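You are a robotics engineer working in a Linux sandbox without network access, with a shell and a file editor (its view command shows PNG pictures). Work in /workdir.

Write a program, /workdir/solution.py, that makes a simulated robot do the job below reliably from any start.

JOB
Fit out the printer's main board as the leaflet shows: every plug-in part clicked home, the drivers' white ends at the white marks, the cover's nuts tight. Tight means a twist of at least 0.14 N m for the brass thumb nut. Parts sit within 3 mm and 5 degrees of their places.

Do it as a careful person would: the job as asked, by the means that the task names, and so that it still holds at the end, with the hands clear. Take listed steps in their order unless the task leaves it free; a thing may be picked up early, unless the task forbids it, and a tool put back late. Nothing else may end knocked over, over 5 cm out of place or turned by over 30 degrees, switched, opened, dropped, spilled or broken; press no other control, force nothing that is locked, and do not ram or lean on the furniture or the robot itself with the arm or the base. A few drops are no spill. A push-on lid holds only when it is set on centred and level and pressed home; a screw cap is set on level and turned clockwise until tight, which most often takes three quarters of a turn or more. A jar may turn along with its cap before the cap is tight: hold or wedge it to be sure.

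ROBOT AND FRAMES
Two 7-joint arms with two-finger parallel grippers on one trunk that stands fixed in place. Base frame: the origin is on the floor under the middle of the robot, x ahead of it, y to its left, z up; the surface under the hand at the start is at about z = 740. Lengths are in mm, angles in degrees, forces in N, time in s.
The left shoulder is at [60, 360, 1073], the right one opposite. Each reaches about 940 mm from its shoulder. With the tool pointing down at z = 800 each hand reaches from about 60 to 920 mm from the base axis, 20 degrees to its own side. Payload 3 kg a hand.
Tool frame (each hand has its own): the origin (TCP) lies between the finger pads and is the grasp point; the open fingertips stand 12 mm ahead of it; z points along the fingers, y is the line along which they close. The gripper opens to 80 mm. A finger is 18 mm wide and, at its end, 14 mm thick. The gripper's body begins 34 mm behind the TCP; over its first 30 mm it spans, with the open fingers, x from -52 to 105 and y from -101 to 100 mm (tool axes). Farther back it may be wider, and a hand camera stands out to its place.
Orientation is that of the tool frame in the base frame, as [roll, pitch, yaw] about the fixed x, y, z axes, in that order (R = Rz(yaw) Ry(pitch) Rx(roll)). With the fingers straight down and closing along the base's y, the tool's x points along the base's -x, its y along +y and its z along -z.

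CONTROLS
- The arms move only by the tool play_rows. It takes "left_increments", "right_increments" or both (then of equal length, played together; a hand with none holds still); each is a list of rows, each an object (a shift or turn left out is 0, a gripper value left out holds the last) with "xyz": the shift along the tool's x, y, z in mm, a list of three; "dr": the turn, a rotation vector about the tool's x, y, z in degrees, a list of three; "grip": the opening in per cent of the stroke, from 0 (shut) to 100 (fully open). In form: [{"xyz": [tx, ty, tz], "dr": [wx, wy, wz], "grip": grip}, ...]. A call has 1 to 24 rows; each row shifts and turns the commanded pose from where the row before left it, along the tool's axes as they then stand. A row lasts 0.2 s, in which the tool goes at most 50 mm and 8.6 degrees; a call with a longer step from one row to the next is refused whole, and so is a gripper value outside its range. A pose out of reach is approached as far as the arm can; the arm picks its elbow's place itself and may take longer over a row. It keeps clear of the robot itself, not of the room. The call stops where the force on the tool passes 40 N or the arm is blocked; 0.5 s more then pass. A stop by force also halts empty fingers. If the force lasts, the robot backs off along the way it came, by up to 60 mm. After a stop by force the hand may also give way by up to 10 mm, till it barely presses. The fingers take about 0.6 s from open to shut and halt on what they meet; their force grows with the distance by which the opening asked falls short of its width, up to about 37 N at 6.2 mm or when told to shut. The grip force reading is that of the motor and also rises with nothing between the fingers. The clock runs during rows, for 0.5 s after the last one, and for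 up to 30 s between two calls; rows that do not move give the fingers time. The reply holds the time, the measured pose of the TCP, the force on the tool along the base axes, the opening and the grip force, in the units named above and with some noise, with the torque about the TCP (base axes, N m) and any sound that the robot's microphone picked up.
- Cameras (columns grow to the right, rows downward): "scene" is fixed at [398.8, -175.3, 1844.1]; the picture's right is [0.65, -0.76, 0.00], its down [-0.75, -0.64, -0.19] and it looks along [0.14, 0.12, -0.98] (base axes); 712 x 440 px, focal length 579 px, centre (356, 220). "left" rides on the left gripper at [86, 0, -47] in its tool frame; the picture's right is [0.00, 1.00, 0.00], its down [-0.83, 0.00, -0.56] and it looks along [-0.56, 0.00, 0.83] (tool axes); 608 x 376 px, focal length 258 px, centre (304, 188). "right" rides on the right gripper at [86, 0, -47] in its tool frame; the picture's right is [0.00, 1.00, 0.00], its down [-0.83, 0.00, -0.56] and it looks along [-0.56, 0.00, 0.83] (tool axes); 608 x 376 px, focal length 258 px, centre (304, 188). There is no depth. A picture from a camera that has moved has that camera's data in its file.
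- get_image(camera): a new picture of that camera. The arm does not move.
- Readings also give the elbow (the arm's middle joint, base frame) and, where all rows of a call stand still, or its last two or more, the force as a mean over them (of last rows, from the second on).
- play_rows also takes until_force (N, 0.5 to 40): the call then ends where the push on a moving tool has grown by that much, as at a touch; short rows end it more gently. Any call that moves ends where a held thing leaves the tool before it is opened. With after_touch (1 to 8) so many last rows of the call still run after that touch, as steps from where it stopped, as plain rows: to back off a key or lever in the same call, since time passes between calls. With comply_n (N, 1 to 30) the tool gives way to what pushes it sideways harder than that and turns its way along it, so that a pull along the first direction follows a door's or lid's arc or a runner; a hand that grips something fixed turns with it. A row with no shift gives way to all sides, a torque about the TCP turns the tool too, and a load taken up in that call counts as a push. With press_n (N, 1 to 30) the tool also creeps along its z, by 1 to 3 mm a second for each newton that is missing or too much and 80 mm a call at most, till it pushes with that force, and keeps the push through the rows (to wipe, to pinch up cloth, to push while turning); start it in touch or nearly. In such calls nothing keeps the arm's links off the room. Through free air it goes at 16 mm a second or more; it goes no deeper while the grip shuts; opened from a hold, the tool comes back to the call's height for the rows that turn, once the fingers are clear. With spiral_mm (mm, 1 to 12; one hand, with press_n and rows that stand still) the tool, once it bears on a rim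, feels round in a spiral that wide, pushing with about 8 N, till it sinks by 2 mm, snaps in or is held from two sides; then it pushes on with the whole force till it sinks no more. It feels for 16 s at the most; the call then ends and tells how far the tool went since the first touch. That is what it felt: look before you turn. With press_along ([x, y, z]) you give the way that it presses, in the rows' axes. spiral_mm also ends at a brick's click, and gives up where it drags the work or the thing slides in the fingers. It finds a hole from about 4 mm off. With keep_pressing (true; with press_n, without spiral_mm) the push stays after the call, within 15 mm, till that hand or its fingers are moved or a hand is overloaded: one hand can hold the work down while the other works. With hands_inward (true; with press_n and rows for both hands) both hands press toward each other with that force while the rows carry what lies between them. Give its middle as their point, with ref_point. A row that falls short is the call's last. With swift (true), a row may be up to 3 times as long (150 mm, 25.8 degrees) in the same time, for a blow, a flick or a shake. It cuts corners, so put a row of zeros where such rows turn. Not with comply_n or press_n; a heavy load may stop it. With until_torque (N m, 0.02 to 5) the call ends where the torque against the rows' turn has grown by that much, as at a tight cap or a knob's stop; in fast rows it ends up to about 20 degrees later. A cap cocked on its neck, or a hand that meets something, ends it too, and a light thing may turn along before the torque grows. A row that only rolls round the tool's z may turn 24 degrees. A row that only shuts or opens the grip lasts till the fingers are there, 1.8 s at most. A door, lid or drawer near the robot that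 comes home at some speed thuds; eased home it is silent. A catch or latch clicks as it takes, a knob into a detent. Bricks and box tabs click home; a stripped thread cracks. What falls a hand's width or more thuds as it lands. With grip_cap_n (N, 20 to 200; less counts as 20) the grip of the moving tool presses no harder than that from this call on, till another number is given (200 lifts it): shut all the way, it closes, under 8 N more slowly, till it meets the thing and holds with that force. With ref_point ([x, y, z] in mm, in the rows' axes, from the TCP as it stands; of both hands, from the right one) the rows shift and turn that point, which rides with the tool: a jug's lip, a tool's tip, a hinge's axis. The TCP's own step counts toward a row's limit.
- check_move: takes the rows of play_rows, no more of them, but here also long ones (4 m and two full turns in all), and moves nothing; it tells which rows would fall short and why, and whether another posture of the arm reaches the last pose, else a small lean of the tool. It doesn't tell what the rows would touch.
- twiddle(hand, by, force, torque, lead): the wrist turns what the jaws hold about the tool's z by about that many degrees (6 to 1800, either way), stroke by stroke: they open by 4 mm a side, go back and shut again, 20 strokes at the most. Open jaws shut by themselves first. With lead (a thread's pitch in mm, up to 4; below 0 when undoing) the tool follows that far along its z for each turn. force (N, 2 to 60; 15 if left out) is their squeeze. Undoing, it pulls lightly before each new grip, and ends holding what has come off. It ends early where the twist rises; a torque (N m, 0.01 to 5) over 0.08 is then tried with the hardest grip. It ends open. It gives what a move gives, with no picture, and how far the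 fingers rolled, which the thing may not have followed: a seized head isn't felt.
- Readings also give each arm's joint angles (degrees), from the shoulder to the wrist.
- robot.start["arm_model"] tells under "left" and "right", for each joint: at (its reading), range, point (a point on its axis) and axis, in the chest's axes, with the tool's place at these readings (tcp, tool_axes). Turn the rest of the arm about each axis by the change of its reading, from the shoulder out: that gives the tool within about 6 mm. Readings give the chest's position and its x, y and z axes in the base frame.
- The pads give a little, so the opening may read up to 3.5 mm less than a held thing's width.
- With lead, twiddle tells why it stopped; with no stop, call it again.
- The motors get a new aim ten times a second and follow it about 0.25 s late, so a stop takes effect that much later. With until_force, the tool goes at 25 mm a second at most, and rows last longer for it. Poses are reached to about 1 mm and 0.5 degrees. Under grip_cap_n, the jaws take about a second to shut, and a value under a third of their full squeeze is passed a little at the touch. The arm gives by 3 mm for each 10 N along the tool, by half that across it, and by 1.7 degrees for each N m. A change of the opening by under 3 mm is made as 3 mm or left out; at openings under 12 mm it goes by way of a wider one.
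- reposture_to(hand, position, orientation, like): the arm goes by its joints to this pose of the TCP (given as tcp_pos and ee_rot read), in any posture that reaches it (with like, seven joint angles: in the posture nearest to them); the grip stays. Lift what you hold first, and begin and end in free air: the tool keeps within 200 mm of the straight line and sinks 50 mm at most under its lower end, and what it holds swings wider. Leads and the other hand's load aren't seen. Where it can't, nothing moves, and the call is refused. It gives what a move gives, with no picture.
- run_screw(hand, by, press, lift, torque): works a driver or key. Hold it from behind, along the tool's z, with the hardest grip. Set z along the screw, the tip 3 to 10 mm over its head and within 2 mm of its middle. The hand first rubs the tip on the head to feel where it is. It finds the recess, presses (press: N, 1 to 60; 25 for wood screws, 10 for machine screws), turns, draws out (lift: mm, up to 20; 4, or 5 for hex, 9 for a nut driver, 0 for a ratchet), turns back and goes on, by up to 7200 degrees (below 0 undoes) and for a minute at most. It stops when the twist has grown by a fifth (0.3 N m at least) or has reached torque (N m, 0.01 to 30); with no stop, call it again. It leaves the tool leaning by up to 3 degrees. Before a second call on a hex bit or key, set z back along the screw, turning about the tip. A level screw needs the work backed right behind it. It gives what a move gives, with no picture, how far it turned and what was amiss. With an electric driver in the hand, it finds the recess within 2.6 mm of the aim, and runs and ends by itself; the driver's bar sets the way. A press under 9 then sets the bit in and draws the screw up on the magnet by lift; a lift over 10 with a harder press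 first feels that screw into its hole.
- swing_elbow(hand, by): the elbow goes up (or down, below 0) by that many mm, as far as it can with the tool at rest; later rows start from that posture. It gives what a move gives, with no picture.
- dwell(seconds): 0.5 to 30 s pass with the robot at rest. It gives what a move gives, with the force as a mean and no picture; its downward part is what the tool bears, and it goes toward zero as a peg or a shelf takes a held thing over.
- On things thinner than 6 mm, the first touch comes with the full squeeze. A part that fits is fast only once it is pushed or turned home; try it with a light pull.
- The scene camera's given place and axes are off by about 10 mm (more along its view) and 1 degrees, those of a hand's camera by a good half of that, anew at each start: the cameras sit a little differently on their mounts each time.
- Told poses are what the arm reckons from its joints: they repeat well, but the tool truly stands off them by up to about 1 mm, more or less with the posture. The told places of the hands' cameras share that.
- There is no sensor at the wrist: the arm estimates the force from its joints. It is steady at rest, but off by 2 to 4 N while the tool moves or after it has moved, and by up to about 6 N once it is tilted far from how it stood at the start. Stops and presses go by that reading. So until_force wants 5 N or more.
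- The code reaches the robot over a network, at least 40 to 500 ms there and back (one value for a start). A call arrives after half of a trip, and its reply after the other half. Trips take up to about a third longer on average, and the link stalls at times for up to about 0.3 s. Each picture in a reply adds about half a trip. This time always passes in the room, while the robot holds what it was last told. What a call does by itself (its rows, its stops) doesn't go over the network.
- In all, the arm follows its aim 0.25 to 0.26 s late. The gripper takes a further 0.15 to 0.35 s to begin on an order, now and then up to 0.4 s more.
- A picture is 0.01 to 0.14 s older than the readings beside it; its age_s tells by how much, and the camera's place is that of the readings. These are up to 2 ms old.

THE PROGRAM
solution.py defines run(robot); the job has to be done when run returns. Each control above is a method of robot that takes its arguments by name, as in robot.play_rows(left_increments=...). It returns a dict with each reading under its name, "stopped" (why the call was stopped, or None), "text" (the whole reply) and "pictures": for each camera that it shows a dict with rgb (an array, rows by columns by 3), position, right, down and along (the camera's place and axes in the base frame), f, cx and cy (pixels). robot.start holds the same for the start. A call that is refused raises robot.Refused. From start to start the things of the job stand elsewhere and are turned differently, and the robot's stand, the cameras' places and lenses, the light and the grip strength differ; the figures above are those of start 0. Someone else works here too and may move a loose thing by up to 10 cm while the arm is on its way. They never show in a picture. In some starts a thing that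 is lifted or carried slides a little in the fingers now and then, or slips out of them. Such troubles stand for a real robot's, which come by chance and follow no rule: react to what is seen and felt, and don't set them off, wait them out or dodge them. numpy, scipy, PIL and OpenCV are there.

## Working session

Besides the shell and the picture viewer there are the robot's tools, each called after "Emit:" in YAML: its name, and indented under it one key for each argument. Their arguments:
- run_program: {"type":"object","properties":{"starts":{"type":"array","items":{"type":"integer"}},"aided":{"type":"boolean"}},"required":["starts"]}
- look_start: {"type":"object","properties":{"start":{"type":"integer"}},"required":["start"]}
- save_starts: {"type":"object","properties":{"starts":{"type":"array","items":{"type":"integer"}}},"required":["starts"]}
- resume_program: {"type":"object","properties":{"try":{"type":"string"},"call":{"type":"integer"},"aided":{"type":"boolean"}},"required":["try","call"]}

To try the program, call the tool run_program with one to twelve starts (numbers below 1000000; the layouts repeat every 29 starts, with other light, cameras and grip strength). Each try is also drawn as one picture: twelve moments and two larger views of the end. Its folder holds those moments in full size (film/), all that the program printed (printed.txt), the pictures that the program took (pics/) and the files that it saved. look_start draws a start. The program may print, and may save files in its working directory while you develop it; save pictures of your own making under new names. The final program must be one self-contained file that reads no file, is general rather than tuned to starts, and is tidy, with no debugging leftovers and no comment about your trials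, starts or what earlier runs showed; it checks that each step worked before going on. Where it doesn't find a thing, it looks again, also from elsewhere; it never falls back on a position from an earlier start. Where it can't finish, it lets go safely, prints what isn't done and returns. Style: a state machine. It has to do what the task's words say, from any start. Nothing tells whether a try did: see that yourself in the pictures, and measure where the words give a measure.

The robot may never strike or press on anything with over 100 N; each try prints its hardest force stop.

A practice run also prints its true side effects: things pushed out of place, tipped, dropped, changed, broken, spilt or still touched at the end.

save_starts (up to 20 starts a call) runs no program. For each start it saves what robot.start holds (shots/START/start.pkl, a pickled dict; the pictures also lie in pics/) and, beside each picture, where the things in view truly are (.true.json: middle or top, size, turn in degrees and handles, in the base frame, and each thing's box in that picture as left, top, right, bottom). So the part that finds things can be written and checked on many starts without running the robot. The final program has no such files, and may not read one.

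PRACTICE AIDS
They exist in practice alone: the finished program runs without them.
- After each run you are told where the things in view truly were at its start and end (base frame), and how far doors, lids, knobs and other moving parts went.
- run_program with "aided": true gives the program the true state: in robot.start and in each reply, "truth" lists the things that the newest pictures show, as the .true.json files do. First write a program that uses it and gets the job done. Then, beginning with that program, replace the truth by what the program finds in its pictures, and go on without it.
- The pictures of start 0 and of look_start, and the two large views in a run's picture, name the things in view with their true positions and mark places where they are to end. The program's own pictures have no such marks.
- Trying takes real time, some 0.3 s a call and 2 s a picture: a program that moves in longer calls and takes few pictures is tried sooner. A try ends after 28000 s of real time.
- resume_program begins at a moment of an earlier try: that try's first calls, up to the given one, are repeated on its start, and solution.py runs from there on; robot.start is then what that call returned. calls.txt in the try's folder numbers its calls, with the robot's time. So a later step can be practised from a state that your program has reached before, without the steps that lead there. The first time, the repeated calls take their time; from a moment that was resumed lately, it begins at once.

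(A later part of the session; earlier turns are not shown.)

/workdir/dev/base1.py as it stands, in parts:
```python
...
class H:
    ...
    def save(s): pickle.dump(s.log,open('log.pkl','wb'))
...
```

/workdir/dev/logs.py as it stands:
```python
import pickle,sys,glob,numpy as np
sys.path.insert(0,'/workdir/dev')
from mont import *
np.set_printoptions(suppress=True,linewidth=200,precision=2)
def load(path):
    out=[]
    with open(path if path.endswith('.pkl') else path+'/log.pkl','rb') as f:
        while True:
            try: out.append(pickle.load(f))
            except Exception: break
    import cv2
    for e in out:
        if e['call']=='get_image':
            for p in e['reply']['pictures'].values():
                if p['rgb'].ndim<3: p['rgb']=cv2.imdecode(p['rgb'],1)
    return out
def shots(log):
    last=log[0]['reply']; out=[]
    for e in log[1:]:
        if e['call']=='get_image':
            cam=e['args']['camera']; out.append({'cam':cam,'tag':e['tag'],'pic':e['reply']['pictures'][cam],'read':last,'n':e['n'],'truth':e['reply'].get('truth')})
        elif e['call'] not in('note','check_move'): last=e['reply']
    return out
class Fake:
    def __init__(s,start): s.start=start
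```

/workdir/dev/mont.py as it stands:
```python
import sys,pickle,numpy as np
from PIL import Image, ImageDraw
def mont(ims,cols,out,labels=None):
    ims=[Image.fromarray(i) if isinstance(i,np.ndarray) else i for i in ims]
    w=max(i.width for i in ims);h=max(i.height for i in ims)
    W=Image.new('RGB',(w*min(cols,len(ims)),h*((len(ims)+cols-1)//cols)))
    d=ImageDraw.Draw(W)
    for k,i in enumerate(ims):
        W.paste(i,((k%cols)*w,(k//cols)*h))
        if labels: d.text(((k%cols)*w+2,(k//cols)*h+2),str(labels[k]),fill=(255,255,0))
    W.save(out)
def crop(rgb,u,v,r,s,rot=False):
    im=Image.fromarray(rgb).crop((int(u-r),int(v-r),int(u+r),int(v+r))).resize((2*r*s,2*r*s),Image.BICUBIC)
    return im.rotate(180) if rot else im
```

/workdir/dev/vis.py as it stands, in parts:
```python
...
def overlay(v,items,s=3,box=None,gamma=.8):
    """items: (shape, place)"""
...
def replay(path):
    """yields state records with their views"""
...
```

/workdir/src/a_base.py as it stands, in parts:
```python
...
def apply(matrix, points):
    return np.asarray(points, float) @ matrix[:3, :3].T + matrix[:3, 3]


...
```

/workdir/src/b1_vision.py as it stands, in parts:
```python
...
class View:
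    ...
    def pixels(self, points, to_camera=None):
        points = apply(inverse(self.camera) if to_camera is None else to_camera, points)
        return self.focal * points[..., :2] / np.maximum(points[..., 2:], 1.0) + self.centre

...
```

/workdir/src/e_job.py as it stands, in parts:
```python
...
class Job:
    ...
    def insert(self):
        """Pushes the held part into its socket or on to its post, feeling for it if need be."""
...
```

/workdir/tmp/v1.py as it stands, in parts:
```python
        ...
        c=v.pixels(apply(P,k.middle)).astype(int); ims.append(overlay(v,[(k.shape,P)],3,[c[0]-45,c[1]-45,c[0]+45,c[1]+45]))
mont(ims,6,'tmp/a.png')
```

```bash
cd /workdir && cat src/e_job.py; cat dev/build.sh dev/logwrap.py dev/devrun.py dev/odd.py
```

```text
# ---------------------------------------------------------------------------------------------
# The job
# ---------------------------------------------------------------------------------------------

State = enum.Enum("State", "CALIBRATE SURVEY CHOOSE LOOK PICK HAND_OVER SET_DOWN AIM INSERT SCREW CHECK SEARCH FINISH END")

# Sets of overview pictures: the camera's shift ahead and outward, its height and the hand's yaw outward.
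OVERVIEWS = [(0, 0, 1060, 0), (40, -110, 990, -30), (-30, 70, 1010, 20), (-60, -150, 960, -70)]
# Pictures of the board for calibration: the hand's yaw outward, its pitch and the camera's distance.
BOARD_VIEWS = [(45, 0, 190), (0, 0, 190), (0, 30, 200), (-45, 30, 190), (-45, -15, 170), (-70, 0, 150), (-90, 15, 170),
               (-90, -15, 170), (-135, 0, 190), (-165, 0, 190)]
MEETING = (470.0, 0.0, 900.0)
ABOVE = 45.0
PLUG_FORCE, LIGHT_FORCE = 25.0, 10.0
LIGHT_SQUEEZE, HARD_SQUEEZE = 15.0, 60.0
SNUG_TORQUE, FINAL_TORQUES = 0.1, (0.2, 0.2, 0.18, 0.16, 0.15)
MOST_TRIES, MOST_SURVEYS = 24, 5


class Job:
    """The state machine. One arm works at a time; each state's method returns the next state."""

    def __init__(self, robot):
        self.robot = robot
        self.arms = [Arm(robot, side) for side in ("left", "right")]
        self.arm = self.arms[1]
        self.world = self.planner = None
        self.part, self.views, self.plan = None, [], None    # the part in question, its close pictures, its plan
        self.load = None                                     # the held part, in the tool's frame
        self.seat, self.place = None, None                   # where it is going, and its pose there on the board
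        self.doubted = False                                 # whether the last pick was broken off over a picture
        self.tight = False                                   # whether the last nut took its torque
        self.tries = self.surveys = 0                        # since a part was last fitted

    def run(self):
        state = State.CALIBRATE
        while state is not State.END:
            try:
                state = getattr(self, state.name.lower())()
            except self.robot.Refused as refusal:
                print("A move was refused:", refusal)
                state = State.END if state is State.FINISH else State.FINISH
        for step in filter(None, self.world.steps if self.world else STEPS):
            print(f"Not done: {len(step)} x {step[0].kind.name}")

    # ----- Helpers

    @property
    def seats(self):
        """The empty seats of the leaflet's current step."""
        return next(filter(None, self.world.steps), [])

    @property
    def holding(self):
        return self.arm.gap > 2.5 and not self.arm.said("left the tool")

    def follow_route(self, goal, opening):
        way = self.planner.route(self.arm, goal, self.load) if self.planner else [goal]
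        return self.arm.move(*way, opening=opening)

    def travel(self, goal, opening=None):
        """Takes the working hand to a pose and tells whether it got there. An ill-placed arm is straightened."""
        if self.arm.wound_up and not self.load and apart(self.arm.aim[:3, 3], goal[:3, 3]) > 150:
            self.park()
        arrived = self.follow_route(goal, opening)
        if self.arm.cramped and not self.arm.reply["stopped"]:
            self.park()
            arrived = self.follow_route(goal, opening)
        return arrived

    def park(self):
        if self.follow_route(self.arm.from_shoulder(UPRIGHT_AT), None if self.load else STROKE) or self.arm.cramped:
            self.arm.straighten()

    def use(self, arm):
        """Parks the working arm if another is to work, and goes by that arm's reckoning of the board."""
        if arm is not self.arm:
            self.park()
        self.arm = arm
        if self.world:
            self.world.board = arm.board

    def release(self):
        self.arm.grip(self.arm.gap + RELEASE + 1.0)
        self.arm.rise(ABOVE)
        self.load = None

    def overviews(self):
        """Pictures of the whole table from both hands, from other places than the last time."""
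        ahead, outward, height, yaw = OVERVIEWS[self.surveys % len(OVERVIEWS)]
        self.surveys += 1
        views = []
        for arm in self.arms:
            self.use(arm)
            for x, y in ((430, 360), (630, 360), (630, 90), (430, 90)):
                sight = hand_pose((0, 0, 0), yaw * arm.outward, 18)
                tool = shift(*((x + ahead, (y + outward) * arm.outward, height) - (sight @ arm.mount)[:3, 3])) @ sight
                if arm.slack(tool) > 0:
                    self.travel(tool, STROKE)
                    views.append(arm.look())
        return views

    def board_views(self, board):
        """Close pictures of the board from many sides, with the fingers at two openings."""
        arm, views = self.arm, []
        points = self.planner.world.obstacles(board[:3, 3], [])
        for yaw, pitch, distance in BOARD_VIEWS:
            tool = arm.viewpoint(apply(board, (-10, 0, 0)), yaw * arm.outward, pitch, distance)
            if arm.slack(tool) > 0 and tool[2, 3] > board[2, 3] + 69 and room(tool, hand_boxes(STROKE, 0), points, (0,)) > 6:
                self.travel(tool, (STROKE, 30.0)[len(views) % 2])
                views.append(arm.look())
        return views

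    def close_views(self, part):
        views = []
        for tool in self.planner.viewpoints(self.arm, part) or ():
            self.travel(tool, STROKE)
            views.append(self.arm.look())
        return views

    def tool_over_seat(self, height):
        """The tool pose that has the held part at a height over its seat."""
        return squared(self.world.board @ shift(z=height) @ self.place @ inverse(self.load.place))

    def height_over_seat(self):
        return (inverse(self.world.board) @ self.arm.tool @ self.load.place)[2, 3] - self.place[2, 3]

    # ----- States

    def calibrate(self):
        """Finds the board, corrects both cameras and finds everything else."""
        if self.surveys >= MOST_SURVEYS:
            return State.FINISH
        views = self.overviews()
        for arm in self.arms:
            calibrate_on_pads(arm, [view for view in views if view.arm is arm])
        board = find_board(views)
        if board is None:
            return State.CALIBRATE
        self.planner = Planner(World(board, views), self.arms)
        for arm in reversed(self.arms):
            self.use(arm)
            arm.board, fit = calibrate_on_board(arm, self.board_views(board), board)
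            if fit < 0.45:
                return State.CALIBRATE
        self.world = self.planner.world = World(self.arm.board, views)
        self.world.survey(views)
        return State.CHOOSE

    def survey(self):
        if self.surveys >= MOST_SURVEYS:
            return State.FINISH
        self.part = None
        self.world.survey(self.overviews())
        return State.CHOOSE

    def choose(self):
        """Decides on the next part and its way. It is picked only right after a close look by the same hand."""
        self.tries += 1
        if not self.seats or self.tries > MOST_TRIES:
            return State.FINISH
        kind = self.seats[0].kind
        known = self.world.loose(kind)
        if len(known) < len(self.seats) and not self.surveys:
            return State.SURVEY
        self.plan = self.planner.choose(self.seats, self.part, self.arm)
        if self.plan and self.plan.part is self.part and self.plan.grasp.arm is self.arm:
            return State.PICK
        if self.plan:
            self.part = self.plan.part
            self.use(self.plan.grasp.arm)
            return State.LOOK
        alike = [part for part in self.world.parts if part.kind.colour == kind.colour and not part.fit]
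        if not alike:
            return State.SURVEY
        self.part = min(alike, key=lambda part: (part.kind is not kind, part.share))
        self.use(min(self.arms, key=lambda arm: apart(arm.shoulder, self.part.centre)))
        return State.LOOK

    def look(self):
        """Takes two close pictures of a part and its surroundings."""
        world, expected = self.world, self.part
        if not self.planner.viewpoints(self.arm, expected):
            self.use(self.planner.other(self.arm))
        self.part, self.views = None, self.close_views(expected)
        if not self.views:
            return State.SURVEY
        world.take_in(self.views, expected.centre[:2] - 130, (260, 260), close=True)
        self.part = world.find_again(expected, self.views)
        return State.CHOOSE

    def pick(self):
        """Makes sure from just above that the part is still there, grips it and lifts it."""
        arm, part, grasp = self.arm, self.part, self.plan.grasp
        if not self.travel(shift(z=ABOVE) @ grasp.tool, grasp.opening):
            return State.LOOK
        view = arm.look()
        self.doubted = not self.doubted and share_of(part.kind.shape, part.place, [view]) < 0.15
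        if self.doubted:
            return State.LOOK
        seen = settle(part, self.views + [view], self.world.floor_at(part.centre))
        change = seen.place @ inverse(part.place)
        tool = shift(*(seen.centre - part.centre)) @ turned(grasp.tool, rotation_vector(change)[2])
        top = apply(seen.place, part.kind.shape.corners)[:, 2].max()
        drop = np.clip(top + 4.0 - lowest(tool, FINGER_BOXES[:1]), 5.0, ABOVE)
        if arm.reach(shift(z=drop) @ tool):
            arm.move(shift(z=-drop) @ arm.aim, until_force=10)
        if arm.tool[2, 3] < tool[2, 3] + 2.5:
            arm.grip(0.0)
            if part.kind.size.min() - 3.5 < arm.gap < grasp.width + 2.0 and arm.gap > 0.6 * grasp.width:
                self.load = gripped(part.kind, inverse(arm.tool) @ change @ grasp.tool @ grasp.held)
                self.world.parts.remove(part)
                self.part = None
                arm.rise(ABOVE, step=15.0)
                onward = {Way.TO_SEAT: State.AIM, Way.TO_OTHER_HAND: State.HAND_OVER, Way.ASIDE: State.SET_DOWN}
                return onward[self.plan.way] if self.holding else State.SEARCH
            arm.grip(grasp.opening)
        arm.rise(ABOVE)
        return State.LOOK

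    def hand_over(self):
        """Offers the top of a part to the other hand, which looks at it and takes it."""
        giver, taker, kind = self.arm, self.planner.other(self.arm), self.load.kind
        hold = taker_hold(kind, self.load.place)
        spread_angle = np.degrees(np.arccos(np.clip((self.load.place @ hold)[2, 2], -1, 1)))
        meeting = hand_pose(MEETING + UP * max(0.0, spread_angle - 100.0), -90.0 * giver.outward, -spread_angle / 2)
        arrived = self.travel(meeting)
        if not (arrived and self.holding):
            return State.SET_DOWN if self.holding else State.SEARCH
        offered = Part(kind, taker.board @ inverse(giver.board) @ giver.tool @ self.load.place)
        width, views = giver.gap + 1.0, []
        for backs in ((140.0, 60.0), (25.0,)):
            arrived = arrived and taker.move(*(squared(offered.place @ hold @ shift(z=-back)) for back in backs),
                                             opening=width + 12.0)
            views.append(taker.look())
            offered = find_offered(offered, views, giver)
        goal = squared(offered.place @ hold)
        if arrived and offered.share > 0.2 and taker.reach(goal @ shift(z=-14.0)):
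            taker.move(taker.aim @ shift(z=14.0), until_force=8)
            taker.grip(0.0)
        taken = width - 7.0 < taker.gap < width + 3.0
        if taken:
            self.load = gripped(kind, inverse(taker.tool) @ offered.place)
        keeper, leaver = (taker, giver) if taken else (giver, taker)
        leaver.grip(width + 12.0)
        leaver.move(leaver.aim @ shift(z=-25.0), leaver.aim @ shift(z=-140.0), step=30.0)
        self.arm, load, self.load = leaver, self.load, None
        self.use(keeper)
        self.load = load
        return State.SEARCH if not self.holding else State.AIM if taken else State.SET_DOWN

    def set_down(self):
        """Puts the held part down at a free spot."""
        arm, load = self.arm, self.load
        for _ in range(3):
            spot = self.planner.spot(arm, load, self.seats)
            if spot is None:
                return State.FINISH
            if self.travel(shift(z=20.0) @ spot) and self.holding:
                arm.move(spot, until_force=7)
            if not self.holding:
                return State.SEARCH
            self.world.parts.append(Part(load.kind, spot @ load.place).on_floor(self.world.table))
            if arm.tool[2, 3] < spot[2, 3] + 10.0:
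                self.release()
                return State.CHOOSE
        return State.FINISH

    def aim(self):
        """Brings the held part over its seat, and sees how the part sits in the hand and the board under it."""
        arm, kind = self.arm, self.load.kind
        self.tries += 1
        fitting = ready_to_fit(kind, self.load.place) and self.planner.fitting(arm, kind, self.load.place, self.seats)
        if not fitting or self.tries > MOST_TRIES:
            return State.SET_DOWN
        self.seat, self.place = fitting
        self.world.board = arm.board
        arrived = self.travel(self.tool_over_seat(self.seat.entry + 14.0))
        if not (arrived and self.holding):
            return State.SET_DOWN if self.holding else State.SEARCH
        view = arm.look()
        self.load = find_in_hand(self.load, view)
        self.world.board = find_board_again(self.world, view, self.load)
        return State.INSERT if ready_to_fit(kind, self.load.place) else State.SET_DOWN

    def insert(self):
        """Pushes the held part into its socket or on to its post, feeling for it if need be."""
        arm, kind = self.arm, self.load.kind
        force, down = PLUG_FORCE if kind in PLUG_INS else LIGHT_FORCE, -self.load.place[:3, 2]

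        def home():
            if kind is NUT:
                return arm.said("held from two sides")
            return arm.snapped if kind in PLUG_INS else self.height_over_seat() < 4.0

        arm.snapped = False
        if arm.reach(self.tool_over_seat(self.seat.entry + 3.5), until_force=8):
            arm.move(shift(z=-self.seat.entry - 6.0) @ arm.aim, until_force=7)
        if self.holding and (kind in PLUG_INS or kind is not NUT and not home()):
            arm.press(force, down)
        if self.holding and not home():
            arm.press(force, down, spiral_mm=4)
        if self.holding and not home() and arm.move(shift(z=30.0) @ arm.tool, until_force=20):
            return State.AIM if self.holding else State.SEARCH
        return State.SEARCH if not self.holding else State.SCREW if kind is NUT else State.CHECK

    def screw(self):
        """Runs a nut down its post with a light grip and tightens it with the hardest."""
        arm, over_post = self.arm, apply(self.world.board @ self.place, (0, 0, NUT.hold + 1.0))

        def twist(angle, squeeze, torque):
            rose = arm.twiddle(angle, squeeze, torque)
            arm.reach(hand_pose(over_post, yaw_of(arm.tool)))
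            return rose

        self.load = None
        for _ in range(4):
            if twist(800, LIGHT_SQUEEZE, SNUG_TORQUE):
                break
        self.tight = any(twist(300, HARD_SQUEEZE, torque) for torque in FINAL_TORQUES)
        arm.rise(ABOVE)
        arm.unwind()
        return State.CHECK

    def check(self):
        """Lets go of a fitted part and sees whether it sits in its place, in doubt from further sides."""
        kind, seated = self.seat.kind, self.world.board @ self.place

        def in_place(part):
            return part.share > 0.2 and part.fit > 0.2 and abs(part.place[2, 3] - seated[2, 3]) < 2.5

        if self.load:
            self.release()
        self.views = [self.arm.look()]
        part = find_fitted(kind, seated, self.views)
        if not in_place(part):
            self.views += self.close_views(part)
            part = find_fitted(kind, seated, self.views)
        self.world.board = self.arm.board
        if in_place(part):
            if kind is NUT and not self.tight:
                print("Not done: a nut is on its post, but not known to be tight")
            self.world.add_fitted(self.seat, self.place)
            self.tries = self.surveys = 0
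            return State.CHOOSE
        self.part = part
        if part.share > 0.4 and part.fit > 0.3:
            self.world.parts.append(part)
            return State.CHOOSE
        return State.LOOK

    def search(self):
        """Looks for a part that has left the fingers, first where that happened."""
        lost = Part(self.load.kind, self.arm.tool @ self.load.place)
        self.part, self.load, self.surveys = lost.on_floor(self.world.floor_at(lost.centre)), None, 0
        return State.LOOK

    def finish(self):
        """Puts down what is still held and takes both hands out of the way."""
        if self.load:
            self.arm.move(at_height(self.arm.aim, self.world.table + FINGERTIP), until_force=7)
            self.release()
        self.park()
        return State.END


def run(robot):
    Job(robot).run()
#!/bin/bash
# build.sh [dev [extra]]
cd /workdir
cat src/*.py > solution.py
if [ "$1" = dev ]; then cat dev/logwrap.py dev/devrun.py $2 >> solution.py; fi
python -m pyflakes solution.py 2>/dev/null || python -c "import ast;ast.parse(open('solution.py').read())"


# ======== development wrapper: logs calls and pictures ========
import pickle as _pickle, time as _time, os as _os
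class _Spy:
    def __init__(s, robot):
        s._r = robot; s.start = robot.start; s.Refused = robot.Refused; s.n = 0; s.last = robot.start; s.tag = ''; s.hook = lambda *a: None
        s.f = open('log.pkl', 'wb')
        st = {k: v for k, v in robot.start.items() if k != 'pictures'}
        st['pictures'] = {c: {k: (np.array(v) if k == 'rgb' else v) for k, v in dict(p).items()} for c, p in robot.start['pictures'].items()}
        _pickle.dump({'call': 'start', 'reply': st}, s.f)
    def note(s, **k):
        _pickle.dump({'call': 'note', **k}, s.f); s.f.flush()
    def __getattr__(s, name):
        def call(**k):
            r = getattr(s._r, name)(**k); s.n += 1
            d = {a: b for a, b in r.items() if a != 'pictures'}
            if name == 'get_image':
                d['pictures'] = {c: {a: (cv2.imencode('.png', np.array(b))[1] if a == 'rgb' else b) for a, b in dict(p).items()} for c, p in r['pictures'].items()}
            _pickle.dump({'call': name, 'n': s.n, 'args': k, 'reply': d, 'tag': s.tag}, s.f); s.f.flush()
            s.hook(name, k, r)
            return r
        return call


# ======== development only: trace of the states ========
np.set_printoptions(suppress=True, linewidth=200, precision=1)
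def _pp(place):
    return '%s y%.0f t%.0f' % (place[:3, 3].round(1), heading(place[:3, 0]) if abs(place[2, 2]) > .7 else heading(place[:3, 2]), np.degrees(np.arccos(np.clip(place[2, 2], -1, 1))))
def _held(p):
    return '%s p%.1f' % (p.place[:3, 3].round(1), np.degrees(np.arctan2(p.place[0, 2], -p.place[2, 2])))
def _trace(robot):
    out = open('trace.txt', 'w')
    def say(*a): print(*a, file=out, flush=True)
    def wrap_state(name):
        f = getattr(Job, name)
        def g(self):
            robot.tag = name; n0 = robot.n; c0 = _time.process_time(); before = self.load
            robot.note(state=name, n=n0, arm=self.arm.side, mounts=[a.mount for a in self.arms], boards=[a.board for a in self.arms],
                       board=self.world and self.world.board, load=self.load and (self.load.kind.name, self.load.place),
                       part=self.part and (self.part.kind.name, self.part.place), place=self.place,
                       parts=self.world and [(p.kind.name, p.place) for p in self.world.parts],
                       prisms=self.world and [tuple(p) for p in self.world.assembly.prisms] if name in ('aim', 'check', 'look', 'survey', 'choose') else None,
                       furniture=self.world and (self.world.leaflet, self.world.tray), steps=self.world and [[s.place for s in st] for st in self.world.steps])
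            r = f(self); x = ''
            if name in ('calibrate', 'survey') and self.world: x = '%d parts %s' % (len(self.world.parts), [_pp(a.board) for a in self.arms])
            if name == 'choose' and self.plan and self.seats: x = '%s %s %s o%.0f p%.0f' % (self.plan.part.kind.name, self.plan.part.centre.round(), self.plan.way.name, self.plan.grasp.opening - self.plan.grasp.width, pitch_of(self.plan.grasp.tool))
            if name in ('look', 'check') and self.part: x = '%s %s s%.2f f%.2f' % (self.part.kind.name, _pp(self.part.place), self.part.share, self.part.fit)
            if name in ('pick', 'hand_over', 'aim') and self.load: x = 'gap %.1f held %s s%.2f f%.2f' % (self.arm.gap, _held(self.load), self.load.share, self.load.fit)
            if name == 'aim' and self.load: x += ' seat %s board %s' % (self.place[:2, 3], (self.world.board - self.arm.board)[:3, 3].round(2))
            if name == 'screw': x = 'tight %s' % self.tight
            if name == 'insert' and self.load: x = 'off %s' % ((inverse(self.world.board) @ self.arm.tool @ self.load.place - self.place)[:3, 3].round(1))
            say('%4d t%4.0f c%4.1f %s%4.0f %s>%s %s' % (n0, self.arm.reply['t'], _time.process_time() - c0, self.arm.side[0], self.arm.joints[2], name, r.name, x))
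            return r
        setattr(Job, name, g)
    for s in State:
        if s.name != 'END': wrap_state(s.name.lower())
    def wrap_fn(name, show):
        f = globals()[name]
        def g(*a, **k):
            r = f(*a, **k); say('        ', name, show(r, *a)); return r
        globals()[name] = g
    wrap_fn('find_offered', lambda r, p, *a: 'd %s rot %s s%.2f f%.2f' % ((r.centre - p.centre).round(1), rotation_vector(r.place @ inverse(p.place)).round(1), r.share, r.fit))
    wrap_fn('find_fitted', lambda r, k, p, *a: 'd %s s%.2f f%.2f' % ((r.place - p)[:3, 3].round(1), r.share, r.fit))
    wrap_fn('calibrate_on_board', lambda r, a, v, *b: '%d views fit %.2f' % (len(v), r[1]))
    def odd(name, k, r):
        text = [l for l in r['text'].split('\n') if not l.startswith(('left_', 'right_', 'chest', 't:')) and 'joints allow' not in l and 'stops so far' not in l and 'truth' not in l]
        if text and name not in ('get_image', 'swing_elbow'):
            side = k.get('hand') or ('left' if 'left_increments' in k else 'right')
            say('        ', robot.n, name, {a: b for a, b in k.items() if a in ('by', 'torque', 'press_n', 'spiral_mm')}, r[side + '_tcp_pos'], ' | '.join(text)[:260])
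    robot.hook = odd
def run(robot):
    t0 = _time.time()
    robot = _Spy(robot); _trace(robot)
    job = Job(robot); job.run()
    print('real %.0f cpu %.0f calls %d' % (_time.time() - t0, _time.process_time(), robot.n))
"""prints the unusual lines of traces: odd.py RUN [start...]"""
import sys,re,glob,collections
run=sys.argv[1]
dirs=[f'runs/{run}_start{s}' for s in sys.argv[2:]] or sorted(glob.glob(f'/workdir/runs/{run}_start*'),key=lambda d:int(d.split('start')[-1]))
for d in dirs:
    L=open(d+'/trace.txt').read().split('\n'); c=collections.Counter(); out=[]
    for i,l in enumerate(L):
        m=re.search(r' (\w+>\w+)',l); t=m and m.group(1)
        if t: c[t]+=1
        bad=False
        if t in('calibrate>CALIBRATE','choose>SURVEY','pick>LOOK','insert>AIM','aim>SET_DOWN','check>LOOK','hand_over>SET_DOWN','look>SURVEY') or (t and t.endswith('SEARCH')): bad=True
        if t and t.endswith('FINISH') and t!='choose>FINISH': bad=True
        if t=='look>CHOOSE' and l.rstrip().endswith('CHOOSE'): bad=True
        if t=='check>CHOOSE' and not l.rstrip().endswith('CHOOSE'): bad=True
        if t=='screw>CHECK' and 'False' in l: bad=True
        if t and float(re.search(r' c ?([\d.]+)',l).group(1))>15 and 'calib' not in t: bad=True
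        if any(w in l for w in('out of reach','limit at','left the tool','thud','crack','blocked','slid')): bad=True
        if 'spiral' in l: c['spiral']+=1; bad=bad or 'two sides' not in l
        if 'twiddle' in l and "'by': 300" in l:
            c['final']+=1; bad=bad or 'rose' not in l
        if t=='aim>INSERT':
            p=[x for x in L[max(0,i-6):i] if 'held' in x]
            if p:
                a,b=(np.array(re.search(r'held \[([^\]]*)\]',x).group(1).split(),float) for x in(p[-1],l)) if (np:=__import__('numpy')) else 0
                if abs(a-b).max()>1.8: bad=True; l+=' WAS %s'%a
        if bad: out.append(re.sub(r' +',' ',l)[:190])
    print('==',d.split('/')[-1],'picks',sum(v for k,v in c.items() if k.startswith('pick>')),'aside',c['pick>SET_DOWN'],'hand',c['pick>HAND_OVER'],'spirals',c['spiral'],'finals',c['final'])
    print('\n'.join(out[:14])+('\n   ... %d more'%(len(out)-14) if len(out)>14 else '')) if out else 0
```

```bash
cd /workdir && cat dev/vis.py; grep -n "" runs/023_start6/trace.txt | awk -F: '{ $1=""; print }' | awk '$1>=310 || $1+0==0' | sed -n '1,400p' | grep -v "^ *find_\|calibrate_on" | cut -c1-200 | sed -n '1,75p'
```

```text
import sys,time; sys.path.insert(0,'/workdir/dev')
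from logs import *
exec(''.join(open('/workdir/src/'+f).read() for f in sorted(__import__('os').listdir('/workdir/src')) if f.endswith('.py')))
def views_of(path,want=lambda s:True):
    log=load(path); arms={s:Arm(Fake(log[0]['reply']),s) for s in('left','right')}; out=[]
    for s in shots(log):
        if s['cam']=='scene' or not want(s): continue
        a=arms[s['cam']]; a.reply=s['read']; v=View(a,s['pic']); v.tag=s['tag']; v.truth=s['truth']; v.n=s['n']; out.append(v)
    return arms,out,log
PAL=np.array([[255,0,0],[255,130,0],[255,255,0],[0,200,0],[0,60,255],[255,255,255],[90,0,90]],float)
def classes(v):
    c=v.colours; im=np.clip(c@PAL+(1-c.sum(-1,keepdims=True).clip(0,1))*60,0,255)*(0.4+.6*v.clear[...,None]); return im.astype('uint8')
def overlay(v,items,s=3,box=None,gamma=.8):
    """items: (shape, place)"""
    if box is None:
        px=np.concatenate([v.pixels(apply(p,sh.corners)) for sh,p in items]); lo=px.min(0)-8; hi=px.max(0)+8; box=[int(lo[0]),int(lo[1]),int(hi[0]),int(hi[1])]
    im=Image.fromarray((255*(v.rgb/255)**gamma).astype('uint8')).crop(box).resize(((box[2]-box[0])*s,(box[3]-box[1])*s),Image.BICUBIC); d=ImageDraw.Draw(im)
    for sh,p in items:
        pts,_=sh.edges_from(apply(inverse(p),v.camera[:3,3]))
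        for u,w in (v.pixels(apply(p,pts))+.5-box[:2])*s: d.ellipse([u-1,w-1,u+.5,w+.5],fill=(255,0,255))
    return im
NAMES={'motor driver':DRIVER,'terminal block':TERMINAL,'yellow relay':RELAY,'red fuse':RED_FUSE,'blue fuse':BLUE_FUSE,'brass thumb nut':NUT,'spacer sleeve':SLEEVE,'fan cover':COVER}
def bbox_centre(p):
    c=p.kind.shape.corners; return apply(p.place,(c.min(0)+c.max(0))/2)
def tilt(p): return np.degrees(np.arccos(np.clip(p.place[2,2],-1,1)))
def yaw_true(p):
    return heading(p.place[:3,0]) if tilt(p)<45 else heading(p.place[:3,2])
KINDS={st[0].kind.name:st[0].kind for st in STEPS}
def replay(path):
    """yields state records with their views"""
    log=load(path); arms={s:Arm(Fake(log[0]['reply']),s) for s in('left','right')}; out=[]; last=log[0]['reply']
    for e in log[1:]:
        if e['call']=='note': 
            if 'state' in e: out.append(dict(e,views=[],calls=[],before=last))
        elif e['call']=='get_image':
            a=arms[e['args']['camera']]; a.reply=last; v=View(a,e['reply']['pictures'][a.side]); v.n=e['n']; v.truth=e['reply'].get('truth'); v.read=last; out[-1]['views'].append(v)
        else: last=e['reply']; out[-1]['calls'].append(e)
    for a,m,b in zip(arms.values(),out[-1]['mounts'],out[-1]['boards']): a.mount,a.board=m,b
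    for r in out:
        r['A']=arms[r['arm']]; r['arms']=list(arms.values())
        for k in('load','part'):
            if r[k]: r[k]=Part(KINDS[r[k][0]],r[k][1])
    return out
def world_of(r):
    w=World.__new__(World); w.board=r['board']; w.leaflet,w.tray=r['furniture']; w.parts=[Part(KINDS[n],p) for n,p in r['parts']]
    w.assembly=Shape([Prism(*p) for p in r['prisms']],3.0) if r['prisms'] else BOARD
    w.steps=[[s for s in st if any(np.allclose(s.place,p) for p in left)] for st,left in zip(STEPS,r['steps'] or [[s.place for s in st] for st in STEPS])]
    return w
    0 t  97 c16.8 l  39 calibrate>CHOOSE 19 parts ['[ 629.8 -169.7  755.3] y0 t0', '[ 629.8 -169.6  755.8] y0 t0']
          313 play_rows {} [601.9, -172.7, 787.8] stopped in row 1 (right hand)  the force on the tool changed by as much as was asked; the commanded pose now lies on the row's line, as far along as t
          314 play_rows {'press_n'  25.0} [602.2, -172.5, 781.1] heard  snap
  311 t 514 c 0.0 r  -8 insert>CHECK off [ 0.5 -0.3 -0.9]
  314 t 518 c 0.1 r  -9 check>CHOOSE 
  317 t 518 c 0.1 r  -9 choose>LOOK terminal block [ 523. -170.  756.] TO_SEAT o12 p-0
  317 t 524 c 1.2 r -20 look>CHOOSE terminal block [ 521.8 -169.6  739.6] y76 t0 s0.92 f0.57
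  321 t 524 c 0.0 r -20 choose>PICK terminal block [ 522. -170.  756.] TO_SEAT o12 p0
  321 t 536 c 0.1 r -11 pick>AIM gap 11.5 held [-0.3 -0.  23.9] p0.2 s1.00 f0.00
          330 play_rows {} [602.6, -145.3, 804.3] stopped in row 9 (right hand)  the held thing left the tool; the commanded pose is now the measured one
  329 t 538 c 0.0 r  -9 aim>SEARCH gap 0.0 held [-0.3 -0.  23.9] p0.2 s1.00 f0.00 seat [-28.  24.] board [0. 0. 0.]
  330 t 538 c 0.0 r  -9 search>LOOK 
  330 t 544 c 0.5 r -21 look>CHOOSE 
  334 t 544 c 0.0 r -21 choose>SURVEY terminal block [ 522. -170.  756.] TO_SEAT o12 p0
  334 t 576 c 2.4 r  14 survey>CHOOSE 10 parts ['[ 629.8 -169.7  755.3] y0 t0', '[ 629.8 -169.6  755.8] y0 t0']
  356 t 576 c 0.7 r  14 choose>LOOK terminal block [ 549. -257.  756.] ASIDE o12 p14
  356 t 583 c 1.0 r   5 look>CHOOSE terminal block [ 549.2 -257.7  739.6] y154 t0 s0.78 f0.57
  360 t 583 c 0.6 r   5 choose>PICK terminal block [ 549. -258.  756.] ASIDE o12 p14
  360 t 596 c 0.1 r   3 pick>SET_DOWN gap 14.7 held [-6.5 -0.  29.6] p14.0 s1.00 f0.00
          368 play_rows {} [479.3, -61.8, 867.9] heard  thud | stopped in row 19 (right hand)  the held thing left the tool; the commanded pose is now the measured one
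  366 t 606 c 0.2 r  24 set_down>SEARCH 
  368 t 606 c 0.0 r  24 search>LOOK 
  368 t 613 c 0.6 r  12 look>CHOOSE 
  372 t 613 c 0.0 r  12 choose>SURVEY terminal block [ 549. -258.  756.] ASIDE o12 p14
  372 t 644 c 2.4 r  14 survey>CHOOSE 10 parts ['[ 629.8 -169.7  755.3] y0 t0', '[ 629.8 -169.6  755.8] y0 t0']
  394 t 644 c 0.0 r  14 choose>LOOK terminal block [384. -15. 747.] TO_OTHER_HAND o12 p-0
  394 t 650 c 0.8 r  22 look>CHOOSE terminal block [389.2 -20.4 745.6] y137 t90 s1.00 f0.42
  398 t 650 c 0.0 r  22 choose>PICK terminal block [377. -10. 746.] TO_OTHER_HAND o12 p-0
  398 t 663 c 0.2 r  29 pick>HAND_OVER gap 14.8 held [5.3 0.  6.5] p-90.0 s1.00 f0.00
  405 t 678 c 0.2 l  13 hand_over>AIM gap 14.7 held [ 0.   0.  28.5] p-0.1 s1.00 f0.00
  420 t 678 c 0.0 l  13 aim>SET_DOWN gap 14.7 held [ 0.   0.  28.5] p-0.1 s1.00 f0.00 seat [-28.  24.] board [0. 0. 0.]
  420 t 698 c 0.1 l  -6 set_down>CHOOSE 
  424 t 691 c 0.1 r  -0 choose>LOOK terminal block [465. -20. 755.] TO_SEAT o12 p0
  427 t 711 c 1.3 r  19 look>CHOOSE terminal block [466.7 -19.8 739.6] y11 t0 s0.90 f0.46
  431 t 711 c 0.0 r  19 choose>PICK terminal block [467. -20. 756.] TO_SEAT o12 p-0
  431 t 721 c 0.1 r  11 pick>AIM gap 11.5 held [-0.1 -0.  23.6] p0.3 s1.00 f0.00
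          439 play_rows {} [602.0, -145.9, 802.5] heard  snap
  438 t 726 c 0.3 r  18 aim>INSERT gap 11.5 held [-0.1  0.2 23.8] p0.3 s0.92 f0.47 seat [-28.  24.] board [-0.1 -0.  -0. ]
          441 play_rows {} [602.0, -146.0, 802.5] stopped in row 1 (right hand)  the force on the tool changed by as much as was asked; the commanded pose now lies on the row's line, as far along as t
          443 play_rows {'press_n'  25.0, 'spiral_mm'  4} [602.6, -146.4, 802.3] the right tool went since the first touch  [-0.3, -1.0, 0.1]
  440 t 748 c 0.0 r  20 insert>AIM off [-0.5 -0.8 48.6]
  444 t 750 c 0.2 r  19 aim>INSERT gap 11.5 held [-0.1  0.2 23.9] p0.3 s0.92 f0.31 seat [-28.  24.] board [-0.1 -0.2 -0. ]
          447 play_rows {} [601.5, -145.8, 802.6] stopped in row 1 (right hand)  the force on the tool changed by as much as was asked; the commanded pose now lies on the row's line, as far along as t
          449 play_rows {'press_n'  25.0, 'spiral_mm'  4} [601.9, -144.9, 802.3] the right tool went since the first touch  [-0.5, 0.3, 0.1]
  446 t 771 c 0.0 r  21 insert>AIM off [-0.6  2.3 48.6]
  450 t 773 c 0.2 r  19 aim>INSERT gap 11.5 held [-0.1  0.2 23.8] p0.3 s0.92 f0.34 seat [-28.  24.] board [ 0.1 -0.3 -0. ]
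          453 play_rows {} [602.1, -146.0, 802.3] stopped in row 1 (right hand)  the force on the tool changed by as much as was asked; the commanded pose now lies on the row's line, as far along as t
          455 play_rows {'press_n'  25.0, 'spiral_mm'  4} [602.3, -146.5, 802.4] the right tool went since the first touch  [-0.3, -1.0, 0.1]
  452 t 795 c 0.0 r  20 insert>AIM off [-1.3 -0.2 48.2]
  456 t 797 c 0.2 r  19 aim>INSERT gap 11.5 held [-0.1  0.3 24.1] p0.3 s0.86 f0.28 seat [-28.  24.] board [ 0.1 -0.  -0. ]
          459 play_rows {} [602.4, -145.6, 803.5] stopped in row 1 (right hand)  the force on the tool changed by as much as was asked; the commanded pose now lies on the row's line, as far along as t
          461 play_rows {'press_n'  25.0, 'spiral_mm'  4} [603.3, -144.3, 803.4] the right tool went since the first touch  [-0.3, 0.9, 0.1]
  458 t 819 c 0.0 r  20 insert>AIM off [-0.4  2.4 49.6]
  462 t 821 c 0.2 r  19 aim>INSERT gap 11.5 held [-0.1  0.3 24.1] p0.3 s0.86 f0.28 seat [-28.  24.] board [-0.  -0.1 -0. ]
          465 play_rows {} [602.4, -146.2, 803.5] stopped in row 1 (right hand)  the force on the tool changed by as much as was asked; the commanded pose now lies on the row's line, as far along as t
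          467 play_rows {'press_n'  25.0, 'spiral_mm'  4} [602.9, -144.6, 803.3] the right tool went since the first touch  [-0.3, 1.2, 0.1]
  464 t 843 c 0.0 r  21 insert>AIM off [-0.2  1.6 49.3]
  468 t 845 c 0.2 r  19 aim>INSERT gap 11.5 held [-0.1  0.3 24. ] p0.3 s0.87 f0.27 seat [-28.  24.] board [ 0.  -0.1 -0. ]
          471 play_rows {} [602.6, -145.4, 803.5] stopped in row 1 (right hand)  the force on the tool changed by as much as was asked; the commanded pose now lies on the row's line, as far along as t
          473 play_rows {'press_n'  25.0, 'spiral_mm'  4} [602.8, -145.6, 803.5] the right tool went since the first touch  [-0.5, -0.6, 0.1]
  470 t 866 c 0.0 r  21 insert>AIM off [-1.3  1.  49.3]
  474 t 868 c 0.2 r  19 aim>INSERT gap 11.5 held [-0.1  0.3 24. ] p0.3 s0.87 f0.27 seat [-28.  24.] board [-0.  -0.1 -0. ]
          477 play_rows {} [602.2, -146.1, 803.5] stopped in row 1 (right hand)  the force on the tool changed by as much as was asked; the commanded pose now lies on the row's line, as far along as t
          479 play_rows {'press_n'  25.0, 'spiral_mm'  4} [602.9, -145.2, 803.5] the right tool went since the first touch  [-0.3, 0.7, 0.1]
  476 t 890 c 0.0 r  21 insert>AIM off [-0.5  1.5 49.5]
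  480 t 892 c 0.2 r  19 aim>INSERT gap 11.5 held [-0.1  0.3 23.9] p0.3 s0.86 f0.32 seat [-28.  24.] board [ 0.1 -0.2 -0. ]
          483 play_rows {} [602.7, -145.3, 803.3] stopped in row 1 (right hand)  the force on the tool changed by as much as was asked; the commanded pose now lies on the row's line, as far along as t
          485 play_rows {'press_n'  25.0, 'spiral_mm'  4} [603.2, -146.0, 803.2] the right tool went since the first touch  [-0.4, -1.0, 0.1]
  482 t 914 c 0.0 r  21 insert>AIM off [-1.3  0.6 49.6]
  486 t 916 c 0.2 r  19 aim>INSERT gap 11.5 held [-0.1  0.3 23.8] p0.3 s0.89 f0.25 seat [-28.  24.] board [ 0.1 -0.2 -0. ]
          489 play_rows {} [602.1, -145.6, 803.2] stopped in row 1 (right hand)  the force on the tool changed by as much as was asked; the commanded pose now lies on the row's line, as far along as t
          491 play_rows {'press_n'  25.0, 'spiral_mm'  4} [602.3, -144.7, 803.2] the right tool went since the first touch  [-0.6, 0.5, 0.1]
  488 t 938 c 0.0 r  21 insert>AIM off [-0.4  1.7 49.2]
  492 t 940 c 0.2 r  20 aim>INSERT gap 11.5 held [-0.1  0.4 26.4] p0.3 s0.91 f0.53 seat [-28.  24.] board [-0.2 -0.2 -0. ]
          495 play_rows {} [602.5, -145.2, 804.8] stopped in row 2 (right hand)  the force on the tool changed by as much as was asked; the commanded pose now lies on the row's line, as far along as t
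```

```bash
cd /workdir && python dev/odd.py 023 | cut -c1-220
```

```text
== 023_start4 picks 24 aside 5 hand 2 spirals 8 finals 4
 518 play_rows {'press_n': 10.0, 'spiral_mm': 4} [730.1, 105.8, 819.6] the left tool went since the first touch: [0.0, 0.0, -0.5]
== 023_start5 picks 26 aside 5 hand 2 spirals 5 finals 4
 307 t 503 c 0.3 r -12 aim>INSERT gap 11.6 held [-0.1 0.2 26.1] p-0.1 s0.90 f0.44 seat [-28. 24.] board [-0.1 -0.5 -0. ] WAS [-0.1 0. 23.7]
 460 t 717 c44.0 l -1 choose>LOOK nut [671. 71. 750.] ASIDE o8 p-0
 565 t1264 c 0.5 l 21 aim>SET_DOWN gap 18.0 held [ 1.6 0. 16.7] p-10.3 s0.99 f0.50 seat [-50. -75.] board [ 0.7 0.1 -0. ]
 632 t1549 c 0.4 r 37 aim>SET_DOWN gap 17.8 held [-5.3 0. 19.1] p24.9 s0.96 f0.60 seat [-50. -75.] board [ 0.3 0. -0. ]
== 023_start6 picks 15 aside 3 hand 3 spirals 12 finals 0
 152 play_rows {} [649.8, -196.7, 800.6] stopped in row 15 (right hand): the held thing left the tool; the commanded pose is now the measured one
 151 t 260 c 0.1 r 19 aim>SEARCH gap 0.0 held [ 0.4 -0.4 23.2] p0.2 s1.00 f0.00 seat [ 20. -28.] board [0. 0. 0.]
 215 t 362 c 0.2 r 25 aim>INSERT gap 17.9 held [ 0.5 -0.3 25.6] p0.0 s0.86 f0.60 seat [20. 0.] board [ 0.4 -0.1 -0. ] WAS [ 0.5 -0.4 23. ]
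 330 play_rows {} [602.6, -145.3, 804.3] stopped in row 9 (right hand): the held thing left the tool; the commanded pose is now the measured one
 329 t 538 c 0.0 r -9 aim>SEARCH gap 0.0 held [-0.3 -0. 23.9] p0.2 s1.00 f0.00 seat [-28. 24.] board [0. 0. 0.]
 330 t 544 c 0.5 r -21 look>CHOOSE 
 334 t 544 c 0.0 r -21 choose>SURVEY terminal block [ 522. -170. 756.] TO_SEAT o12 p0
 368 play_rows {} [479.3, -61.8, 867.9] heard: thud | stopped in row 19 (right hand): the held thing left the tool; the commanded pose is now the measured one
 366 t 606 c 0.2 r 24 set_down>SEARCH 
 368 t 613 c 0.6 r 12 look>CHOOSE 
 372 t 613 c 0.0 r 12 choose>SURVEY terminal block [ 549. -258. 756.] ASIDE o12 p14
 420 t 678 c 0.0 l 13 aim>SET_DOWN gap 14.7 held [ 0. 0. 28.5] p-0.1 s1.00 f0.00 seat [-28. 24.] board [0. 0. 0.]
 443 play_rows {'press_n': 25.0, 'spiral_mm': 4} [602.6, -146.4, 802.3] the right tool went since the first touch: [-0.3, -1.0, 0.1]
 440 t 748 c 0.0 r 20 insert>AIM off [-0.5 -0.8 48.6]
   ... 24 more
== 023_start7 picks 26 aside 7 hand 3 spirals 7 finals 4
== 023_start8 picks 23 aside 2 hand 2 spirals 5 finals 4
 108 t 233 c 0.1 l 35 pick>LOOK 
 110 t 242 c 1.0 l 18 look>CHOOSE 
 325 play_rows {'press_n': 25.0} [602.0, 32.2, 779.4] heard: snap | stopped in row 6 (right hand): the force on the tool passed its limit at 40 N (the readings are from after the stop); the 
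 441 play_rows {} [679.5, -237.4, 854.2] stopped in row 6 (right hand): the held thing left the tool; the commanded pose is now the measured one
 440 t 896 c 0.1 r 21 aim>SEARCH gap 0.0 held [-0.3 0. 20.9] p0.1 s1.00 f0.00 seat [0. 0.] board [0. 0. 0.]
 441 t 904 c 0.5 r 6 look>CHOOSE 
 484 play_rows {'press_n': 10.0, 'spiral_mm': 4} [680.1, 55.3, 818.6] the left tool went since the first touch: [0.0, 0.0, -0.6]
 479 t 996 c 0.0 l -2 insert>AIM off [-2.8 1.1 29.2]
== 023_start9 picks 22 aside 3 hand 2 spirals 5 finals 5
 566 twiddle {'by': 300, 'torque': 0.2} [681.1, -95.4, 817.1] fingers rolled: 300.0 | strokes: 6
== 023_start10 picks 24 aside 4 hand 2 spirals 5 finals 4
 94 t 196 c 0.3 l 20 aim>INSERT gap 18.0 held [ 0.3 0.2 24.8] p-0.0 s0.89 f0.59 seat [20. 28.] board [ 0. -0.1 -0. ] WAS [ 0.3 0.4 23. ]
 117 t 231 c 0.2 l 20 aim>INSERT gap 18.0 held [-0.3 0.1 25.3] p-0.2 s0.90 f0.63 seat [20. 0.] board [ 0.3 -0.1 -0. ] WAS [-0.3 0.4 23.2]
 225 t 434 c 0.1 r 7 pick>LOOK 
 227 t 442 c 0.8 r -4 look>CHOOSE 
== 023_start11 picks 25 aside 4 hand 3 spirals 6 finals 4
 110 play_rows {} [661.9, -1.2, 857.4] heard: thud | stopped in row 10 (right hand): the held thing left the tool; the commanded pose is now the measured one
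 109 t 191 c 0.1 r 19 aim>SEARCH gap 0.0 held [-0.2 -0.4 22.9] p0.1 s1.00 f0.00 seat [20. 0.] board [0. 0. 0.]
 110 t 196 c 1.4 r 15 look>CHOOSE 
 361 t 646 c 0.2 r -11 aim>SET_DOWN gap 11.6 held [-0.1 -0.2 33.7] p-0.1 s1.00 f0.28 seat [-28. 24.] board [ 0.1 -0.1 -0. ]
== 023_start12 picks 22 aside 3 hand 2 spirals 6 finals 4
 430 play_rows {'press_n': 10.0, 'spiral_mm': 4} [580.8, -95.4, 793.6] the left tool went since the first touch: [0.6, 0.4, -0.1]
== 023_start13 picks 22 aside 2 hand 2 spirals 4 finals 9
 70 t 130 c 0.2 l 21 aim>SET_DOWN gap 17.9 held [ 6.4 0.2 21.6] p-23.4 s0.87 f0.74 seat [20. 56.] board [ 0.3 0.1 -0. ]
 501 twiddle {'by': 300, 'torque': 0.2} [680.1, 55.6, 817.2] fingers rolled: 300.0 | strokes: 6
 534 twiddle {'by': 300, 'torque': 0.2} [580.8, 54.2, 817.3] fingers rolled: 300.0 | strokes: 5
 538 twiddle {'by': 300, 'torque': 0.2} [581.0, 55.3, 817.1] fingers rolled: 300.0 | strokes: 4
 574 twiddle {'by': 300, 'torque': 0.2} [580.0, -94.7, 817.0] fingers rolled: 300.0 | strokes: 4
 576 twiddle {'by': 300, 'torque': 0.2} [581.1, -93.9, 817.1] fingers rolled: 300.0 | strokes: 5
```

```bash
cd /workdir && cat > tmp/v6.py <<'E'
import sys; sys.path.insert(0,'/workdir/dev')
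from vis import *
R=replay('runs/023_start6')
r=[r for r in R if r['state']=='look' and r['n']==330][0]
ims=[]
for v in r['views']:
    px=v.pixels(apply(r['board'],(-28,24,10))).astype(int)
    box=[px[0]-110,px[1]-80,px[0]+110,px[1]+80]
    ims.append(overlay(v,[],3,box))
    print([ (t['name'],t.get('middle') or t.get('top'),t.get('size'),t.get('turn')) for t in v.truth if 'terminal' in t['name']])
mont(ims,2).save('tmp/a.png') if 'mont' in globals() else 0
E
python tmp/v6.py; grep -n "def mont" -A8 dev/logs.py
```

```text
[('terminal block', None, [16.0, 12.0, 23.0], None), ('terminal block', None, [16.0, 12.0, 23.0], None)]
[('terminal block', None, [16.0, 12.0, 23.0], None), ('terminal block', None, [16.0, 12.0, 23.0], None)]Traceback (most recent call last):
  File "/workdir/tmp/v6.py", line 11, in <module>
    mont(ims,2).save('tmp/a.png') if 'mont' in globals() else 0
    ~~~~^^^^^^^
TypeError: mont() missing 1 required positional argument: 'out'
```

```bash
cd /workdir && grep -rn "def mont" -A8 dev/*.py | head -20; sed -i "s/^mont(ims,2).*/mont(ims,2,'tmp\/a.png')/; s/print(\[ (t.*/print([t for t in v.truth if 'terminal' in t['name']])/" tmp/v6.py; python tmp/v6.py
```

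```text
dev/mont.py:3:def mont(ims,cols,out,labels=None):
dev/mont.py-4-    ims=[Image.fromarray(i) if isinstance(i,np.ndarray) else i for i in ims]
dev/mont.py-5-    w=max(i.width for i in ims);h=max(i.height for i in ims)
dev/mont.py-6-    W=Image.new('RGB',(w*min(cols,len(ims)),h*((len(ims)+cols-1)//cols)))
dev/mont.py-7-    d=ImageDraw.Draw(W)
dev/mont.py-8-    for k,i in enumerate(ims):
dev/mont.py-9-        W.paste(i,((k%cols)*w,(k//cols)*h))
dev/mont.py-10-        if labels: d.text(((k%cols)*w+2,(k//cols)*h+2),str(labels[k]),fill=(255,255,0))
dev/mont.py-11-    W.save(out)
[{'name': 'terminal block', 'centre': [602.0, -146.0, 769.0], 'size': [16.0, 12.0, 23.0], 'yaw': 91.0, 'tilt': 0, 'foot_top_z': [757.0, 780.0]}, {'name': 'terminal block', 'centre': [549.0, -258.0, 751.0], 'size': [16.0, 12.0, 23.0], 'yaw': -25.0, 'tilt': 0, 'foot_top_z': [740.0, 763.0]}]
[{'name': 'terminal block', 'centre': [602.0, -146.0, 769.0], 'size': [16.0, 12.0, 23.0], 'yaw': 91.0, 'tilt': 0, 'foot_top_z': [757.0, 780.0]}, {'name': 'terminal block', 'centre': [549.0, -258.0, 751.0], 'size': [16.0, 12.0, 23.0], 'yaw': -25.0, 'tilt': 0, 'foot_top_z': [740.0, 763.0]}]
```

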